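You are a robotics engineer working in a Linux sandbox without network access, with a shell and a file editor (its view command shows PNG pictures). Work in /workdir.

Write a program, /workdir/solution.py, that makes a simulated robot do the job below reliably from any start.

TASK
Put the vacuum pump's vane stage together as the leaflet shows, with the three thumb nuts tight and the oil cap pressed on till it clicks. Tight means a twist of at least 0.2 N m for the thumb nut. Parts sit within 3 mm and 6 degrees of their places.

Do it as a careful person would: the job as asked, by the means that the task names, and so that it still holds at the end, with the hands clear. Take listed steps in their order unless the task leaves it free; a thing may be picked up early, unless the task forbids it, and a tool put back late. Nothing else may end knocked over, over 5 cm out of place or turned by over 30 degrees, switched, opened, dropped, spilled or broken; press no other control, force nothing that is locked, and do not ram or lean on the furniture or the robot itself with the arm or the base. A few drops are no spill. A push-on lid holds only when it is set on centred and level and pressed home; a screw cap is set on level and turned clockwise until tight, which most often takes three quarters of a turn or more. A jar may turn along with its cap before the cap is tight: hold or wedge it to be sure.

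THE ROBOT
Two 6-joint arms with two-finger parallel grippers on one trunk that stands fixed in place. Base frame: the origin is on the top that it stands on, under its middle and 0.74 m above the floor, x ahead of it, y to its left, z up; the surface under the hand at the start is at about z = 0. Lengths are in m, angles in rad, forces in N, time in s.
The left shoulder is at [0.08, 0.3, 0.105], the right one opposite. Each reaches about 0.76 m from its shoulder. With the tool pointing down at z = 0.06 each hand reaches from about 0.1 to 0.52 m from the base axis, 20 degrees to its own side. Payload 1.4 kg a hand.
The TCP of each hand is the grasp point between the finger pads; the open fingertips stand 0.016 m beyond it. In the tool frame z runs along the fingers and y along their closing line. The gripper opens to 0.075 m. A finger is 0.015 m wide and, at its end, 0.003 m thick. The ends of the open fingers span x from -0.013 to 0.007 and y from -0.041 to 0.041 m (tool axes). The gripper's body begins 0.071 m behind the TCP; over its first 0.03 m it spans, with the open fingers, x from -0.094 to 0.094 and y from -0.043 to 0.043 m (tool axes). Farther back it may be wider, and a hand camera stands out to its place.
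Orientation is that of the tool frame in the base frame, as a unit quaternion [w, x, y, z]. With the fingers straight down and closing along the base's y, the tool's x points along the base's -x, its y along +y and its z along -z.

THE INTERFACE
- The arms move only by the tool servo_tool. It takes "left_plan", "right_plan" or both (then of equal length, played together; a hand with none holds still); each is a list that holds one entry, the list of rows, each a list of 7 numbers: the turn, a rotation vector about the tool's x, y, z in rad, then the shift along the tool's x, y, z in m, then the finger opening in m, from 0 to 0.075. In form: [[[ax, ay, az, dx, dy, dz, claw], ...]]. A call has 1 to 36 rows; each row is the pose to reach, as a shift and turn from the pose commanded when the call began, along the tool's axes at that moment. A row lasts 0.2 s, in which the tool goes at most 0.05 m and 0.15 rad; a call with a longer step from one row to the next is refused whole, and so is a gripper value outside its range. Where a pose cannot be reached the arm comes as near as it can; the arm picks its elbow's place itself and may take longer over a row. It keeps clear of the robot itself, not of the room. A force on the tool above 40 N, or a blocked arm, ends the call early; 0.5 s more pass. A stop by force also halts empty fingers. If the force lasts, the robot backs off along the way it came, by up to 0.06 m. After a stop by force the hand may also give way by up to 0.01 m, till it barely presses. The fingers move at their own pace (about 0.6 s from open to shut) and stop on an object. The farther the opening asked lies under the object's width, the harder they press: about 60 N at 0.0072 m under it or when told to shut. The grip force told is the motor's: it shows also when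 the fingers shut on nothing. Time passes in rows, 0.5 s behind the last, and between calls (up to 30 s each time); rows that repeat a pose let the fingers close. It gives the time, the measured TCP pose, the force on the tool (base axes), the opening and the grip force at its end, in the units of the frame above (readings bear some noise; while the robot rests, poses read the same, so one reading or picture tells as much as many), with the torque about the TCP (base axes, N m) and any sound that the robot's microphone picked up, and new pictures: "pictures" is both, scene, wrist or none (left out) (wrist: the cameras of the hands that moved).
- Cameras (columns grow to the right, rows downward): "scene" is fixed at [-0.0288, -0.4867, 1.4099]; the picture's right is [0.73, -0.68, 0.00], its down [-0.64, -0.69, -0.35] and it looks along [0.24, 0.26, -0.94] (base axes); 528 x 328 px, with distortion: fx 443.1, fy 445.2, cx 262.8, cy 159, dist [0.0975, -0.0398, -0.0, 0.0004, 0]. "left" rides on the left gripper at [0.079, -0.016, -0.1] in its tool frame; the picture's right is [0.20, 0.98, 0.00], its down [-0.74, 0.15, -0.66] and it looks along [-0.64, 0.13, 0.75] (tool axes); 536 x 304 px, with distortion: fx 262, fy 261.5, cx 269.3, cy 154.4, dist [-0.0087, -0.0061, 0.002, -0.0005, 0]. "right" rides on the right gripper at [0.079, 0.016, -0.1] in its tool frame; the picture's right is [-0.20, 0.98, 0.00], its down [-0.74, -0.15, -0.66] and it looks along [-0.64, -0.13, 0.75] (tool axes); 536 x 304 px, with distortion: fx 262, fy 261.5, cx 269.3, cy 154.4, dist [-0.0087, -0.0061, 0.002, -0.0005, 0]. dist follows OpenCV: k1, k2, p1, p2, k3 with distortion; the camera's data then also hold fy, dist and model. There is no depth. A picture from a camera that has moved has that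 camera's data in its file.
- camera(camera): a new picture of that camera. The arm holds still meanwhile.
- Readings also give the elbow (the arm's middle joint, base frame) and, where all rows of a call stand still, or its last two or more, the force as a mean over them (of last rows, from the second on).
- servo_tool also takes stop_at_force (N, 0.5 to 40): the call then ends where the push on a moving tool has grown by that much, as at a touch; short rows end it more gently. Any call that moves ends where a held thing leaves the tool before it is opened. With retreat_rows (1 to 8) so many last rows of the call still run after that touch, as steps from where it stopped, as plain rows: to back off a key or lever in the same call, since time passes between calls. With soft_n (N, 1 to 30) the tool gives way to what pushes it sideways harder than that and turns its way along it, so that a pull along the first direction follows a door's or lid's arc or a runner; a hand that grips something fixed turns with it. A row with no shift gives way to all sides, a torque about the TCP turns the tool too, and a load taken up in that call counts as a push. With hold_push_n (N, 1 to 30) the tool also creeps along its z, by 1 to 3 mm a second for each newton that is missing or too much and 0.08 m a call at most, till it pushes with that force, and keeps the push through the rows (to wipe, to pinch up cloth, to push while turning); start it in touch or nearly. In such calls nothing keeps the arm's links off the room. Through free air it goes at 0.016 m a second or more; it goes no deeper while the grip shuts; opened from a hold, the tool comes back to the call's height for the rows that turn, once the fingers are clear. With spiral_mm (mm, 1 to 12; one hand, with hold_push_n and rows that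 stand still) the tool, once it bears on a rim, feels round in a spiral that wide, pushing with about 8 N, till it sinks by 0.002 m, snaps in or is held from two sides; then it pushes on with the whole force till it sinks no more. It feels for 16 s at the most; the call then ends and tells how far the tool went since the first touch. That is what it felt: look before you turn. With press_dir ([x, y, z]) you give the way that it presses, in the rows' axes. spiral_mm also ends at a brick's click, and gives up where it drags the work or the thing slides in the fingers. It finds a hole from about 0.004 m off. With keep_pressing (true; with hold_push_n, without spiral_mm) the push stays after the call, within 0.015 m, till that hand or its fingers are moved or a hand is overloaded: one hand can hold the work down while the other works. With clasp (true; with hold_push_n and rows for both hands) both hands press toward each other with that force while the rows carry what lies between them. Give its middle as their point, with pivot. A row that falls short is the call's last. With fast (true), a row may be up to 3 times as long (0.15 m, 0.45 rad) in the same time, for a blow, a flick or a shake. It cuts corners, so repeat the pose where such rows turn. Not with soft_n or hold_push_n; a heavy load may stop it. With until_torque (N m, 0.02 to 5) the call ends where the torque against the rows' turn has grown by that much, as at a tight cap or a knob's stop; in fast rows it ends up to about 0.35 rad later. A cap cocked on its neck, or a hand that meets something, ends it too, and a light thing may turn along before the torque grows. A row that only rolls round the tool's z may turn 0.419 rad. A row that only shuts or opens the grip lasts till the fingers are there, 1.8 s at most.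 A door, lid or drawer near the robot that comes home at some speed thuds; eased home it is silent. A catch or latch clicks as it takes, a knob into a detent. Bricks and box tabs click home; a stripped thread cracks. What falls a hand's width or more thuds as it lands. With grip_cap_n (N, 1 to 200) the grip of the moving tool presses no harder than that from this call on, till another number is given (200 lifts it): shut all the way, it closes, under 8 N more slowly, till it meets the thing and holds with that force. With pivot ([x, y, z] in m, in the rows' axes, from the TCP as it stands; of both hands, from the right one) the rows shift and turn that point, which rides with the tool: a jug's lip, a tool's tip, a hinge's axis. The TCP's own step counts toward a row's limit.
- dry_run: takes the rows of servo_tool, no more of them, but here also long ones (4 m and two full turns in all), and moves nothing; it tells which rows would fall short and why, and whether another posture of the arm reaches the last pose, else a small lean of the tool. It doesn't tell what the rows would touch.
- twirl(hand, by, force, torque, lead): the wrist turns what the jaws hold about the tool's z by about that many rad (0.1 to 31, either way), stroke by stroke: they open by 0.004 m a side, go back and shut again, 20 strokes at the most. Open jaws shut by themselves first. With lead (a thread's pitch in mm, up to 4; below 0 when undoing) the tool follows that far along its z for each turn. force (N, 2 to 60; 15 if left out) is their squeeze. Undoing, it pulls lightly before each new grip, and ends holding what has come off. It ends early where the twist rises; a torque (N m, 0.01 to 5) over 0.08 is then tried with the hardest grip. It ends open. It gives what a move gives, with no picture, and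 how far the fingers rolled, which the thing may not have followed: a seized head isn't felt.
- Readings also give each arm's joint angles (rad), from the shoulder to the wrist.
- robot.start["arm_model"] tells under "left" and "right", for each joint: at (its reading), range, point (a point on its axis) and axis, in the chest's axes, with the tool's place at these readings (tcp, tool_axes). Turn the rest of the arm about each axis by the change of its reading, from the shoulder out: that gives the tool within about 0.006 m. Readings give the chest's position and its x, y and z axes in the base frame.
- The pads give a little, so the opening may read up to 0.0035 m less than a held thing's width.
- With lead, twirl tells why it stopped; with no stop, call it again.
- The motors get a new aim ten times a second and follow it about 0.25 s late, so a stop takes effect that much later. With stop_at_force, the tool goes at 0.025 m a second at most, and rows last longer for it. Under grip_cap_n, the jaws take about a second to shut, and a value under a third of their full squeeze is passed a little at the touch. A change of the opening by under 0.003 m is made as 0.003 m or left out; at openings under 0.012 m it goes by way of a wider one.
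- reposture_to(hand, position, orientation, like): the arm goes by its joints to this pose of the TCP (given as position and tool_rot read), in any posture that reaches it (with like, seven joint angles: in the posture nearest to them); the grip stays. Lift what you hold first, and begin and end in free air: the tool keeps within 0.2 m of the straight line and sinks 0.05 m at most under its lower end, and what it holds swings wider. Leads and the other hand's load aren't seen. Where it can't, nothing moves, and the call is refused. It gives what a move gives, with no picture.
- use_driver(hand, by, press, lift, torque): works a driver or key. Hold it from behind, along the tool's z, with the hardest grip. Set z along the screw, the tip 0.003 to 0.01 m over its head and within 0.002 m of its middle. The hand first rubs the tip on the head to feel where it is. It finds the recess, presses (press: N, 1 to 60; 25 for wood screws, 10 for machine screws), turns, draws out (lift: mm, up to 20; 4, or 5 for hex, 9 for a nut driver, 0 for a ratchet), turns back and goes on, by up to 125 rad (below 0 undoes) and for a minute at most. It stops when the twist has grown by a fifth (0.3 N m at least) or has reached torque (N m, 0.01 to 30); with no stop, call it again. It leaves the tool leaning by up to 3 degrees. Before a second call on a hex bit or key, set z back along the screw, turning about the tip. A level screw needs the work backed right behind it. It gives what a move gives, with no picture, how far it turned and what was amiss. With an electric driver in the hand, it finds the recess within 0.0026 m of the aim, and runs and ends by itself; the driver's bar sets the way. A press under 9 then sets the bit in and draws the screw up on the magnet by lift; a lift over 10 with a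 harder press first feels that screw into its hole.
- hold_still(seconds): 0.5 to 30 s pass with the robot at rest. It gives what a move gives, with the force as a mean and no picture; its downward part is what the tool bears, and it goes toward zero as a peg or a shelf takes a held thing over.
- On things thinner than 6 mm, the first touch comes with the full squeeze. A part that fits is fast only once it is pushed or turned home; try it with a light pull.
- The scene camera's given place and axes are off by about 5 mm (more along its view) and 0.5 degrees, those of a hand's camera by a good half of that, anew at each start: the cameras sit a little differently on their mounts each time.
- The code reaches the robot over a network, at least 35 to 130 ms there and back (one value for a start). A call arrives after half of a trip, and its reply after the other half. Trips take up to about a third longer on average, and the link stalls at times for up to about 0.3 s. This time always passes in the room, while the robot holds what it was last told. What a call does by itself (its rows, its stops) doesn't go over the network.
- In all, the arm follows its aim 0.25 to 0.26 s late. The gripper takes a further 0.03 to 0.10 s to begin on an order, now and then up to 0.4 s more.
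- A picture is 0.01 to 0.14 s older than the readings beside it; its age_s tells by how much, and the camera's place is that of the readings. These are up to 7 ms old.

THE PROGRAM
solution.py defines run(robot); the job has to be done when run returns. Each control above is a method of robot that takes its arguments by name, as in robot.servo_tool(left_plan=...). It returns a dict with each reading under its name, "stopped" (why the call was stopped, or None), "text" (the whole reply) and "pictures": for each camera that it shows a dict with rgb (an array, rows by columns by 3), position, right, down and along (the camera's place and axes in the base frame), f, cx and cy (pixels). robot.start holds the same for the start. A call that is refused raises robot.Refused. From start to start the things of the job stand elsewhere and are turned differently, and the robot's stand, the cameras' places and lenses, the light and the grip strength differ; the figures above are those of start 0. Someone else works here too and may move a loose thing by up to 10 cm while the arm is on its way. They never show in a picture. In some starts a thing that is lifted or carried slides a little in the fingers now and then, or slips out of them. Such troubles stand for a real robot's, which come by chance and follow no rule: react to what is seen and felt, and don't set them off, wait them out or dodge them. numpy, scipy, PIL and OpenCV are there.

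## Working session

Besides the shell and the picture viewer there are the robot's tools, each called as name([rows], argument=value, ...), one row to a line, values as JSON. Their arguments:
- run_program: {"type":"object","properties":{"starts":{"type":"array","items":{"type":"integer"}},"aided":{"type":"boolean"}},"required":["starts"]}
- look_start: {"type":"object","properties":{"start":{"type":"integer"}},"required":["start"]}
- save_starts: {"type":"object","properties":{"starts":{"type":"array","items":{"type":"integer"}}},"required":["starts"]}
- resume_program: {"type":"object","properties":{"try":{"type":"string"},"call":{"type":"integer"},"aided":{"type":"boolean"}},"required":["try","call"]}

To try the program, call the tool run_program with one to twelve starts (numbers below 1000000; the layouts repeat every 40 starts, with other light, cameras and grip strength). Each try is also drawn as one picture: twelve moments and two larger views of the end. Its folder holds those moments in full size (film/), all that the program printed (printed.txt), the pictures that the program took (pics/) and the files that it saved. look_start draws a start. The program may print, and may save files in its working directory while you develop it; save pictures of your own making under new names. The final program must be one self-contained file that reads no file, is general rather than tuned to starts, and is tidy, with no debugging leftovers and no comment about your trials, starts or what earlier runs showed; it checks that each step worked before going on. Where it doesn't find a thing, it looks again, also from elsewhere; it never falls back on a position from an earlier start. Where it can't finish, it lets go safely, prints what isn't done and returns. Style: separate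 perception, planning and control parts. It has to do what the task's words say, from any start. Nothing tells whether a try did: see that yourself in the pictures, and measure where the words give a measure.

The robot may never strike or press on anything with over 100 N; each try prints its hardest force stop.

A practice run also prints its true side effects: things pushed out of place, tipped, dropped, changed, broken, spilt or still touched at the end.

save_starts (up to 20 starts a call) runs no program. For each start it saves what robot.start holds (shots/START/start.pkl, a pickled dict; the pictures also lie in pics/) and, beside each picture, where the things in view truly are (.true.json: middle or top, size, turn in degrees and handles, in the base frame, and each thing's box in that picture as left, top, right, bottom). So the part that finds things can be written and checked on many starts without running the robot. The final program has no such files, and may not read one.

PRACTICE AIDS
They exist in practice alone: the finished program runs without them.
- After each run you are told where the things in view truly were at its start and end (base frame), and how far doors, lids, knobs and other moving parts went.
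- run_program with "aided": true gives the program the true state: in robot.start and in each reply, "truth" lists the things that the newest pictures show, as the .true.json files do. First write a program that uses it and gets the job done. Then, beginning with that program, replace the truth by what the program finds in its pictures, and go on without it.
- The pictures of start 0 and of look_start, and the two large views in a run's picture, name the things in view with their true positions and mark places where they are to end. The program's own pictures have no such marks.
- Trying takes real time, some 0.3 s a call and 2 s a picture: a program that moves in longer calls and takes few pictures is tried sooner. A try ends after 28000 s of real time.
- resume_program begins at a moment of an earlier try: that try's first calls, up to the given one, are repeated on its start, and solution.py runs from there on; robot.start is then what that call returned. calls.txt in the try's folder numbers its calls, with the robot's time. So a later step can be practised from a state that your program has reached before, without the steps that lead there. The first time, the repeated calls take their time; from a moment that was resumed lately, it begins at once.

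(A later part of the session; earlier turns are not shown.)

```bash
cd /workdir && sed -n 620,1180p solution.py
```

```text
NUT_STEP = 5 * DEG
NUT_SWEEPS = [np.array([grip[0] for grip in pinches(np.arange(720, 0, -NUT_STEP / DEG), 26, 9, 22, pitches=[pitch])])
              for pitch in (15, 25, 5, 35)]
NUT_OPENING = 0.042
FINGERTIPS = np.array([grip[0] for grip in pinches(ALL_ROUND, 0, 0, 0, pitches=(0, 10, 20, 30))])
CONTENTS = {PIN_RACK: (PIN, PIN_PLACES), VANE_RACK: (VANE, VANE_PLACES)}


# ======================================================================================
# Perception: one Kalman filter holds the errors of both arms and the poses of all things.
# It is fed by fitting the edges of the shapes to the pictures.
# ======================================================================================

def spread(tilt, yaw, across, height):
    """Standard deviations of a pose, from degrees and mm."""
    return np.array([tilt * DEG, tilt * DEG, yaw * DEG, across * MM, across * MM, height * MM])


def level(T, sigma):
    """The covariance of the pose T, from standard deviations along the base's axes."""
    axes = np.kron(np.eye(2), T[:3, :3])
    return axes.T @ np.diag(np.square(sigma)) @ axes


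def batches(count, size):
    return [slice(start, start + size) for start in range(0, count, size)]


class Belief:
    """The joint covariance of all estimates. Each estimate keeps its own mean."""

    def __init__(self):
        self.cov, self.members = np.zeros((0, 0)), []

    def add(self, member, size):
        self.cov = np.pad(self.cov, (0, size))
        self.members.append(member)
        return np.arange(len(self.cov) - size, len(self.cov))

    def loosen(self, slot, sigma, keep=1.0):
        self.cov[slot] *= np.reshape(keep, (-1, 1))
        self.cov[:, slot] *= keep
        self.cov[slot, slot] += np.square(sigma)

    def relation(self, a, b):
        """The pose of frame b in frame a, and how it depends on the estimates."""
        Tb = b.pose()
        return inverse(a.pose()) @ Tb, adjoint(inverse(Tb)) @ (b.jacobian() - a.jacobian())

    def update(self, a, b, measured, information, pull=np.zeros(6)):
        """Takes in a measurement of the pose of b in a."""
        total = np.zeros(len(self.cov))
        for _ in range(3):
            T, J = self.relation(a, b)
            gain = self.cov @ J.T @ np.linalg.inv(np.eye(6) + information @ J @ self.cov @ J.T)
            step = gain @ (pull + information @ (untwist(inverse(T) @ measured) + J @ total)) - total
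            for member in self.members:
                member.correct(step[member.slot])
            total += step
            if abs(step).max() < 2e-3:
                break
        self.cov -= gain @ information @ J @ self.cov
        self.cov = (self.cov + self.cov.T) / 2


class Frame:
    """An estimated pose, relative to a parent frame or to the base frame."""

    def __init__(self, belief, parent=None, local=np.eye(4), sigma=np.zeros(6)):
        self.belief, self.slot = belief, belief.add(self, 6)
        self.put(parent, local, sigma)

    def put(self, parent, local, sigma):
        self.parent, self.local = parent, local
        self.belief.loosen(self.slot, 0.0, keep=0.0)
        self.belief.cov[np.ix_(self.slot, self.slot)] = level(self.pose(), sigma)

    def correct(self, step):
        self.local = self.local @ twist(step)

    def turn_by(self, change):
        """Gives the frame other axes in the same body."""
        cov, A = self.belief.cov, adjoint(inverse(change))
        self.local, cov[self.slot] = self.local @ change, A @ cov[self.slot]
        cov[:, self.slot] = cov[:, self.slot] @ A.T

    def pose(self):
        return self.local if self.parent is None else self.parent.pose() @ self.local

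    def jacobian(self):
        J = np.zeros((6, len(self.belief.cov))) if self.parent is None else self.parent.jacobian()
        J[:, self.slot] += adjoint(self.pose())
        return J


class Hand:
    """Where the tool truly is: each joint differs from its reading by an offset, by sag under
    weight and by some slack that changes as the arm moves."""

    OFFSET = np.array([0.012, 0.012, 0.012, 0.045, 0.035, 0.045])
    SLACK = np.full(6, 2.5e-3)

    def __init__(self, belief, name):
        side = 1 if name == "left" else -1
        self.belief, self.name, self.chain = belief, name, Chain(side)
        self.slot, self.errors = belief.add(self, 18), np.zeros((3, 6))
        belief.loosen(self.slot, np.r_[self.OFFSET, np.full(6, 0.04), self.SLACK])
        self.q, self.gap, self.held, self.held_gap, self.finger_looks = np.zeros(6), 0.075, None, 0.0, 0
        axes = Rotation.from_matrix(np.array([[0.203 * side, 0.9792, 0], [-0.7385, 0.1531 * side, -0.6567],
                                              [-0.643, 0.1333 * side, 0.7542]]).T).as_matrix()
        self.camera_y = -0.0164 * side
        self.camera = Frame(belief, self, pose(axes, [0.0787, self.camera_y, -0.1002]), spread(0.25, 0.25, 2.7, 2.7))

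    def correct(self, step):
        self.errors += step.reshape(3, 6)

    def moved_to(self, q):
        keep = np.exp(-(abs(q - self.q) + 0.02 * np.tanh(norm(q - self.q) / 0.01)) / 0.25)
        self.errors[2] *= keep
        self.belief.loosen(self.slot[12:], self.SLACK * np.sqrt(1 - keep ** 2), keep)
        self.q = q

    def levers(self, q):
        """On each joint: the lever of the gripper's own weight, and the moment of its load in kg m."""
        own = self.chain.lever(q, (-0.035, 0, -0.1))
        if self.held is None:
            return own, 0 * own
        return own, self.held.kind.weight * self.chain.lever(q, self.held.local[:3, 3] + 0.012 * self.held.local[:3, 2])

    def strain(self, q):
        own, load = self.levers(q)
        return own + load / 0.7

    def error(self, q):
        return self.errors[0] + self.errors[1] * self.strain(q) + self.errors[2]

    def pose_at(self, q):
        return self.chain.tool(q + self.error(q))

    def pose(self):
        return self.pose_at(self.q)

    def joints_for(self, T):
        """The joint readings at which the tool truly has the pose (or poses) T."""
        true = self.chain.joints(T)
        return true - self.error(true - self.error(true))

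    def jacobian(self, q=None):
        q = self.q if q is None else q
        J = np.zeros((6, len(self.belief.cov)))
        by_joint = self.chain.jacobian(q + self.error(q), np.zeros(3))
        J[:, self.slot] = np.c_[by_joint, by_joint * self.strain(q), by_joint]
        return J

    def doubt(self, q, frame):
        """The standard deviation of the TCP's place against a frame, with the joints at q."""
        J = (adjoint(inverse(self.pose_at(q))) @ (frame.jacobian() - self.jacobian(q)))[3:]
        return np.sqrt(np.trace(J @ self.belief.cov @ J.T))

    def curvature(self):
        """How far off the filter's linear reckoning may be, for as long as the hand's lean is in doubt."""
        J = self.jacobian()[:3]
        return np.trace(J @ self.belief.cov @ J.T) * np.repeat([1.0, 0.5], 3)

    def fingers(self):
        return finger_shape(self.gap, self.camera.local[1, 3])


class Picture:
    """A picture with its lens, prepared for finding edges."""

    def __init__(self, data, covered_rows=0):
        self.rgb = data["rgb"].astype(np.float32)
        self.focal = np.float32([data["f"], data.get("fy", data["f"])])
        self.centre = np.float32([data["cx"], data["cy"]])
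        self.dist = np.float32(data.get("dist", np.zeros(5)))
        self.size = np.array([self.rgb.shape[1], self.rgb.shape[0] - covered_rows])
        r, g, b = np.moveaxis(self.rgb, 2, 0)
        self.channels = np.dstack([cv2.GaussianBlur((r + g + b) / 3, (0, 0), 0.6),
                                   cv2.GaussianBlur(1.3 * (r - g), (0, 0), 0.9),
                                   cv2.GaussianBlur(0.4 * (r + g) - 0.8 * b, (0, 0), 0.9)])
        self.slopes = [cv2.Sobel(self.channels, -1, *d) / 8 for d in ((1, 0), (0, 1))]
        self.grain = max(0.6, float(np.median(norm(self.slopes[0]))))
        self.maps = {}

    def project(self, points):
        p = points[..., :2] / np.maximum(points[..., 2:], 1e-3)
        x, y = p[..., 0], p[..., 1]
        k1, k2, p1, p2, _ = self.dist
        r2 = np.minimum(x * x + y * y, 2.0)
        k = 1 + k1 * r2 + k2 * r2 * r2
        bent = np.stack([x * k + 2 * p1 * x * y + p2 * (r2 + 2 * x * x),
                         y * k + p1 * (r2 + 2 * y * y) + 2 * p2 * x * y], -1)
        return bent * self.focal + self.centre

    def shows(self, uv, border=2):
        return ((uv > border) & (uv < self.size - 1 - border)).all(-1)

    def sample(self, image, uv, interpolation=cv2.INTER_LINEAR):
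        return cv2.remap(image, uv.astype(np.float32), None, interpolation, borderMode=cv2.BORDER_REPLICATE)

    def mask(self, colour):
        return colour(*cv2.split(cv2.GaussianBlur(self.rgb, (0, 0), 1.0))).astype(np.uint8)

    def shows_colour(self, colour, spots):
        """Whether a fair share of some spots, given in the camera's frame, have a colour close by."""
        u, v = np.moveaxis(np.clip(self.project(spots) + 0.5, 0, self.size - 1).astype(int), -1, 0)
        return cv2.dilate(self.mask(colour), np.ones((5, 5)))[v, u].mean(-1) > 0.7

    def nearest_edges(self, uv, normals, reach):
        """The offset of the best edge along each normal, and its weight from 0 (none) to 1."""
        offsets = np.arange(-reach - 1, reach + 1.01, 0.5)
        beside = np.c_[-normals[:, 1], normals[:, 0]]
        line = uv[:, None] + offsets[:, None] * normals[:, None]
        profile = sum(self.sample(self.channels, line + k * beside[:, None], cv2.INTER_CUBIC) for k in (-1, 0, 1)) / 3
        slope = norm(profile[:, 2:] - profile[:, :-2])
        before, peak, after, offsets = slope[:, :-2], slope[:, 1:-1], slope[:, 2:], offsets[2:-2]
        is_edge = (peak >= before) & (peak > after) & (peak > 2 * self.grain)
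        merit = is_edge * np.sqrt(peak) * np.exp(-0.5 * (offsets / (0.7 * reach)) ** 2)
        best = np.arange(len(uv)), merit.argmax(1)
        a, b, c = before[best], peak[best], after[best]
        return (offsets[best[1]] + 0.25 * (a - c) / np.minimum(a - 2 * b + c, -1e-6),
                is_edge[best] * b / (b + 4 * self.grain))

    def edge_maps(self, blur):
        """For eight directions of the normal: how much each pixel looks like such an edge."""
        if None not in self.maps:
            across = [norm(self.slopes[0] * np.cos(a) + self.slopes[1] * np.sin(a)) for a in np.arange(8) * np.pi / 8]
            strength = [np.maximum(across[k] - across[k - 4], 0).astype(np.float32) for k in range(8)]
            self.maps[None] = [s / (s + 4 * self.grain) for s in strength]
        if blur not in self.maps:
            box = np.ones((2 * int(blur / 1.5) + 1,) * 2)
            maps = np.array([cv2.GaussianBlur(cv2.dilate(m, box), (0, 0), 0.7 * blur) for m in self.maps[None]])
            maps[:, [0, self.size[1] - 1]] = maps[:, :, [0, -1]] = 0.15
            self.maps[blur] = maps
        return self.maps[blur]

    def edge_score(self, uv, normals, blur):
        """The mean of the edge maps over the last axis of the points."""
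        direction = np.round(np.arctan2(normals[..., 1], normals[..., 0]) * 8 / np.pi).astype(int) % 8
        u, v = (np.clip(uv[..., k] + 0.5, 0, self.size[k] - 1).astype(int) for k in (0, 1))
        return self.edge_maps(blur)[direction, v, u].mean(-1)


class Outline:
    """The edges of a shape that a picture should show when the shape has the pose T in the camera.
    Blockers are other shapes with their poses in the camera."""

    def __init__(self, picture, shape, T, blockers=(), most=700):
        self.picture = picture
        eye = inverse(T)[:3, 3]
        points, tangents = shape.edges(eye)
        seen = apply(T, points)
        uv = picture.project(seen)
        in_view = (seen[:, 2] > 0.03) & picture.shows(uv)
        length = norm(picture.project(seen + MM * tangents @ T[:3, :3].T) - uv) * in_view
        self.spacing = max(2.0, length.sum() / most)
        chosen = np.flatnonzero(np.diff(np.floor(np.cumsum(length) / self.spacing), prepend=0))
        chosen = chosen[~shape.hides(points[chosen], eye, -0.2 * MM)]
        for other, pose_of_other in blockers:
            into = inverse(pose_of_other)
            chosen = chosen[~other.hides(apply(into, seen[chosen]), into[:3, 3], 0.7 * MM)]
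        self.points, self.tangents = points[chosen], tangents[chosen]
        self.length = len(chosen) * self.spacing

    def at(self, T):
        """Pixels, unit normals, and how the pixels move with a small twist of the shape."""
        seen = apply(T, self.points)
        depth = np.maximum(seen[:, 2], 0.02)
        lens = np.zeros((len(seen), 2, 3))
        lens[:, 0, 0] = lens[:, 1, 1] = 1
        lens[:, :, 2] = -seen[:, :2] / depth[:, None]
        by_shift = (lens * self.picture.focal[:, None] / depth[:, None, None]) @ T[:3, :3]
        along = unit(np.einsum("nij,nj->ni", by_shift, self.tangents))
        by_turn = np.cross(self.points[:, None], by_shift)
        return self.picture.project(seen), np.c_[along[:, 1], -along[:, 0]], np.concatenate([by_turn, by_shift], 2)

    def search(self, T, cov, count=3):
        """The few poses, within the spread cov about T, that lay the outline best on edges."""
        uv, normals, J = (a[::max(1, len(self.points) // 160)] for a in self.at(T))
        root = np.linalg.cholesky(cov + 1e-12 * np.eye(6))
        _, pixels, ways = np.linalg.svd(np.einsum("ni,nij->nj", normals, J @ root) / np.sqrt(len(uv)),
                                        full_matrices=False)
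        step = 1.5
        while np.prod(2 * np.floor(3.2 * pixels / step) + 1) > 60000:
            step *= 1.1
        axes = [np.arange(-n, n + 1) * step / max(p, 1e-9) for p, n in zip(pixels, np.floor(3.2 * pixels / step))]
        grid = np.stack(np.meshgrid(*axes), -1).reshape(-1, len(axes))
        grid = grid[norm(grid) < 3.5]
        twists = grid @ ways @ root.T
        score = np.concatenate([self.picture.edge_score(uv + np.tensordot(twists[batch], J, (1, 2)),
                                                        normals, round(step / 1.5))
                                for batch in batches(len(grid), 500)]) * (1 - 0.012 * norm(grid) ** 2)
        found, least = [], 0.85 * score.max()
        while len(found) < count and score.max() >= least:
            best = score.argmax()
            found.append(T @ twist(twists[best]))
            score[norm((grid - grid[best]) * pixels) < 1.6 * step] = -1
        return found

    def refine(self, T, prior, cov, reaches):
        """Pulls the outline onto the edges nearby; the prior pose holds it with the spread cov."""
        stiffness = np.linalg.inv(cov + 1e-12 * np.eye(6))
        for reach in reaches:
            uv, normals, J = self.at(T)
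            offsets, weights = self.picture.nearest_edges(uv, normals, reach)
            J = np.einsum("ni,nij->nj", normals, J)
            step = np.zeros(6)
            for _ in range(2):
                robust = weights / (1 + ((offsets - J @ step) / (0.3 * reach)) ** 2)
                information = J.T @ (J * robust[:, None]) * self.spacing
                pull = J.T @ (robust * offsets) * self.spacing
                step = np.linalg.solve(information + stiffness, pull + stiffness @ untwist(inverse(T) @ prior))
            T = T @ twist(step)
        support = np.mean(np.minimum(1.5 * weights, 1) * np.exp(-0.5 * ((offsets - J @ step) / 0.6) ** 2))
        return Sighting(T, information, pull - information @ step, support, self.length)


class Sighting:
    """A pose fitted to a picture: how well it is pinned down, and what share of the outline agrees."""

    def __init__(self, T, information, pull, support, length):
        self.T, self.information, self.pull, self.support, self.length = T, information, pull, support, length
        self.soften(spread(0.06, 0.06, 0.08, 0.08))

    def soften(self, sigma):
        """Allows for an error that the picture doesn't show."""
        share = np.linalg.inv(np.eye(6) + self.information * sigma ** 2)
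        self.information, self.pull = share @ self.information, share @ self.pull

    def surprise(self, prior, cov):
        """How badly this disagrees with a prior pose of the spread cov (a chi-square)."""
        miss = untwist(inverse(prior) @ self.T)
        return miss @ np.linalg.solve(np.eye(6) + self.information @ cov, self.information @ miss)


def fit_shape(picture, shape, prior, cov, blockers=()):
    """Fits a shape to a picture near its expected pose in the camera; None if it is out of sight."""
    outline = Outline(picture, shape, prior, blockers)
    if outline.length < 24:
        return None
    tries = [outline.refine(T, prior, cov, (3, 2)) for T in outline.search(prior, cov)]
    best = max(tries, key=lambda t: t.support - t.surprise(prior, cov) / outline.length)
    outline = Outline(picture, shape, best.T, blockers)
    return outline.refine(best.T, prior, cov, (2, 1.5, 1.5)) if outline.length >= 24 else None


def room_in_view(points):
    """How far points (in the frame of a hand's camera) lie inside the part of its view that the
    shut fingers leave free."""
    x, y, z = np.moveaxis(points, -1, 0)
    past_fingers = np.maximum(0.85 * abs(x) - 0.53 * (y + 0.2 * z), -y - 0.2 * z)
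    return np.minimum.reduce([z - abs(x), y + 0.58 * z, 0.4 * z - y, past_fingers])


def upper_edges(shape, rest):
    """The points and tangents of the edges of a resting shape that show from above, well mixed."""
    eye = apply(inverse(rest), 10 * Z[None])[0]
    points, tangents = shape.edges(eye)
    upper = np.flatnonzero(~shape.hides(points + 3 * MM * unit(eye), eye, 0.1 * MM))
    upper = upper[np.argsort(np.arange(len(upper)) * 0.618 % 1)]
    return points[upper], tangents[upper]


def scan(picture, camera, points, tangents, places, turns, count, facing=-2.0):
    """The few placements, each one of the places and turns, that lay some edges best on edges of the
    picture. facing is the least cosine between the turned z axis and the way to the camera."""
    into = inverse(camera)
    offsets = (apply(turns, points[:150]) @ into[:3, :3].T).astype(np.float32)
    ways = (tangents[:150] @ np.swapaxes(into[:3, :3] @ turns[:, :3, :3], 1, 2)).astype(np.float32)
    origins = apply(into, places).astype(np.float32)
    place, turn = np.nonzero(np.float32(unit(camera[:3, 3] - places)) @ np.float32(turns[:, :3, 2].T) > facing)
    for used, kept in ((6, 60000), (20, 4000), (150, 1000)) if len(place) else ():
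        scores = []
        for batch in batches(len(place), 40000 // used):
            seen, way = origins[place[batch], None] + offsets[turn[batch], :used], ways[turn[batch], :used]
            along = way[..., :2] * seen[..., 2:] - seen[..., :2] * way[..., 2:]
            scores.append(picture.edge_score(picture.project(seen), along[..., ::-1] * np.float32([1, -1]), 2))
        score = np.concatenate(scores)
        best = np.flatnonzero(score >= np.quantile(score, max(0.0, 1 - kept / len(score))))
        best = best[np.argsort(-score[best])]
        place, turn = place[best], turn[best]
    found, apart = [], 0.008 + 0.05 * np.ptp(points, axis=0).max()
    while len(found) < count and len(place):
        found.append(shift(places[place[0]]) @ turns[turn[0]])
        turned = norm(turns[turn, :3, :3] - turns[turn[0], :3, :3]).max(1)
        other = (norm(places[place] - places[place[0]]) > apart) | (turned > 0.39)
        place, turn = place[other], turn[other]
    return found


def leaning_discs(picture, camera, shape, places):
    """Rough poses of a lugged disc at any tilt, with its middle at one of the places. Its circles tell
    its axis, and then the lugs tell its turn about that."""
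    points, tangents = upper_edges(shape, np.eye(4))
    circles = abs((unit(points * [1, 1, 0]) * tangents).sum(1)) < 1e-6
    axes = np.concatenate([spin(Z, np.arange(0, 2 * np.pi - 0.1, 0.2 / np.sin(tilt))) @ spin(X, tilt)
                           for tilt in np.arange(0.2, 1.7, 0.2)]) @ shift(-shape.middle * Z)
    return [T for rough in scan(picture, camera, points[circles], tangents[circles], places, axes, 30, facing=0.5)
            for T in scan(picture, camera, points, tangents, np.zeros((1, 3)),
                          rough @ spin(Z, np.arange(0, 360, 3) * DEG), 1)]


def lying_pins(picture, camera):
    """The poses of pins that lie on the table. Their sides mirror it, but a bright streak runs along each."""
    found = []
    for border in cv2.findContours(picture.mask(glinting), cv2.RETR_LIST, cv2.CHAIN_APPROX_NONE)[0]:
        rays = np.c_[(border[:, 0] - picture.centre) / picture.focal, np.ones(len(border))] @ camera[:3, :3].T
        points = camera[:3, 3] + rays * (0.006 - camera[2, 3]) / np.minimum(rays[:, 2:], -0.1)
        (x, y), (a, b), degrees = cv2.minAreaRect(np.float32(points[:, :2]))
        if 0.029 < max(a, b) < 0.039 and min(a, b) < 0.0095 and picture.shows(border).all():
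            found.append(shift(x, y, 0) @ spin(Z, -((90 * (a > b) - degrees) % 180) * DEG) @ PIN.rests[1])
    return found


def in_work_area(points):
    """Whether an arm can get to a thing there."""
    x, y, _ = points.T
    return (np.hypot(x - 0.06, abs(y) - 0.3) < 0.71) & (x > -0.05) & (x < 0.7)


class Thing(Frame):
    """A thing of the job. Its parent is the hand that holds it, the thing it sits in, or None."""

    def __init__(self, belief, kind, parent, local, sigma):
        super().__init__(belief, parent, local, sigma)
        self.kind, self.shape, self.name = kind, kind.shape, kind.name
        self.seen = None  # in the newest picture: True, False (missing) or None (out of sight)
        self.fitted = False
        self.barred = {}  # for each hand, the grips that have not worked where it is now
        self.misses = 0  # how often the fingers have come down on it there in vain

    def is_small_and_loose(self):
        return self.parent is None and self.shape.radius < 0.04

    def bar(self, hand, k):
        """Rules out a grip, and those that are much like it."""
        alike = np.linalg.norm(self.kind.grips - self.kind.grips[k], axis=(1, 2)) < 0.15
        self.barred[hand] = self.barred.get(hand, False) | alike & (self.kind.asides == self.kind.asides[k])

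    def middle(self):
        return apply(self.pose(), self.shape.middle[None])[0]

    def jolt(self):
        """The covariance of what a push or a slide may do to the pose between two pictures."""
        if isinstance(self.parent, Hand):
            from_pads = adjoint(inverse(self.local) @ shift(0, 0, 0.008))
            return from_pads @ np.diag(np.square([0.01, 0.07, 0.02, 1.5 * MM, 0.15 * MM, 2 * MM])) @ from_pads.T
        if self.parent is None and len(self.kind.grips):
            return level(self.pose(), spread(0.1, 4, 2.5, 0.1))
        return np.diag(spread(1, 2, 1, 1) ** 2)


class World:
    """Both hands and all things found so far."""

    def __init__(self):
        self.belief = Belief()
        self.hands = {name: Hand(self.belief, name) for name in ("left", "right")}
        self.things, self.picture, self.viewer = [], None, None
        self.lost_near, self.picked_from, self.lenience = None, {}, {}

    def add(self, kind, local, sigma, parent=None):
        self.things.append(Thing(self.belief, kind, parent, local, sigma))
        return self.things[-1]

    def all(self, kind):
        return [thing for thing in self.things if thing.kind is kind]

    def distance(self, points, but=None, size=0.0):
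        """How far each point is from the nearest known thing that is bigger than a size."""
        distances = [thing.shape.distance(apply(inverse(thing.pose()), points))
                     for thing in self.things if thing is not but and thing.shape.radius > size]
        return np.min([np.ones(len(points)), *distances], axis=0)

    def nip(self, hand, thing, point, sigma):
        """Notes that the pads hold the thing, and have drawn a point of it to their middle."""
        self.picked_from[thing.kind] = [thing.pose()]
        thing.barred, thing.misses, thing.fitted = {}, 0, False
        local = inverse(hand.pose()) @ thing.pose()
        thing.put(hand, shift(-apply(local, point[None])[0] * Y) @ local, sigma)
        hand.held, hand.held_gap = thing, hand.gap

    def grasp(self, hand, thing, k):
        """Notes that the pads hold the thing in one of its proper grips, and have squared it up."""
        grip = thing.kind.grips[k]
        closing, point = grip[:3, 1], grip[:3, 3]
        self.nip(hand, thing, point, spread(1.2, 3, 0.7 + 20 * thing.shape.radius, 0.5))
        rows = np.array([np.r_[np.cross(point, closing), closing] / (0.15 * MM),
                         np.r_[np.cross(Z, closing), 0, 0, 0] / (0.3 * DEG)])
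        self.belief.update(hand, thing, inverse(grip), rows.T @ rows)

    def release(self, hand, thing, parent, local, sigma):
        """Notes where a thing has been let go, or has slipped out."""
        thing.put(parent, local, sigma)
        hand.held = None
        if thing not in self.things:
            self.things.append(thing)

    def lose(self, thing):
        """Forgets a thing that is no longer where it was, but for where to begin looking."""
        self.things.remove(thing)
        self.lost_near = thing.middle() * [1, 1, 0.2]
        if isinstance(thing.parent, Hand):
            thing.parent.held = None

    def touch(self, thing, height):
        """Notes that a held thing stands on something at a height. A picture tells its distance poorly,
        so the estimate gives way along the line of sight."""
        T = thing.pose()
        ray = unit(T[:3, 3] - thing.parent.camera.pose()[:3, 3])
        slide = np.clip((height - T[2, 3]) / ray[2], -0.005, 0.005)
        thing.local = thing.local @ shift(T[:3, :3].T @ ray * slide * 0.7)

    def blockers(self, hand, thing=None):
        """What may hide the thing from the hand's camera, with the poses in that camera."""
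        into = inverse(hand.camera.pose())
        found = [(hand.fingers(), inverse(hand.camera.local))]
        for other in self.things:
            if other is not thing:
                if thing is not None:
                    a, b = (apply(into @ t.pose(), t.shape.middle[None])[0] for t in (thing, other))
                    if angle_between(a, b) > 1.3 * (thing.shape.radius / norm(a) + other.shape.radius / norm(b)):
                        continue
                found.append((other.shape, into @ other.pose()))
        return found

    def look(self, hand, data):
        """Brings the estimates in line with a new picture from the hand's camera."""
        self.picture, self.viewer = Picture(data, covered_rows=48), hand
        if hand.held is None and hand.gap > 0.014 and hand.finger_looks < 8:
            self.sight_fingers(hand)
        eye = hand.camera.pose()[:3, 3]
        for thing in sorted(self.things, key=lambda t: norm(t.pose()[:3, 3] - eye) / min(t.shape.radius, 0.1)):
            thing.seen = self.sight(hand, thing, overview=eye[2] > 0.33)

    def sight_fingers(self, hand):
        T, J = self.belief.relation(hand.camera, hand)
        fit = fit_shape(self.picture, hand.fingers(), T, 2 * J @ self.belief.cov @ J.T)
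        if fit and fit.support > 0.6:
            self.belief.update(hand.camera, hand, fit.T, 0.3 * fit.information, 0.3 * fit.pull)
            hand.finger_looks += 1

    def sight(self, hand, thing, overview):
        """Fits a known thing to the newest picture. Tells whether it is there; None if that doesn't show."""
        T, J = self.belief.relation(hand.camera, thing)
        cov = J @ self.belief.cov @ J.T
        doubt = np.sqrt(np.trace(cov[3:, 3:]))
        if overview:
            most = 0.02 if thing.kind is LEAFLET else 1.5 * thing.shape.radius  # its print has many straight lines
            if thing.parent is not None or norm(T[:3, 3]) > 0.65 or doubt > most:
                return None
        elif thing.kind is LEAFLET or norm(T[:3, 3]) > 0.22 + 3 * thing.shape.radius:
            return None
        blockers, jolt = self.blockers(hand, thing), thing.jolt()
        fit = fit_shape(self.picture, thing.shape, T, 2 * cov + 0.05 * jolt, blockers)
        if fit is None or fit.length < 30 + min(1.2 * thing.shape.radius / MM, 150):
            return None
        if fit.support < 0.7:
            moved = fit_shape(self.picture, thing.shape, T, 2 * cov + jolt, blockers)
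            if moved and moved.support > fit.support + 0.05 + 6 / fit.length:
```

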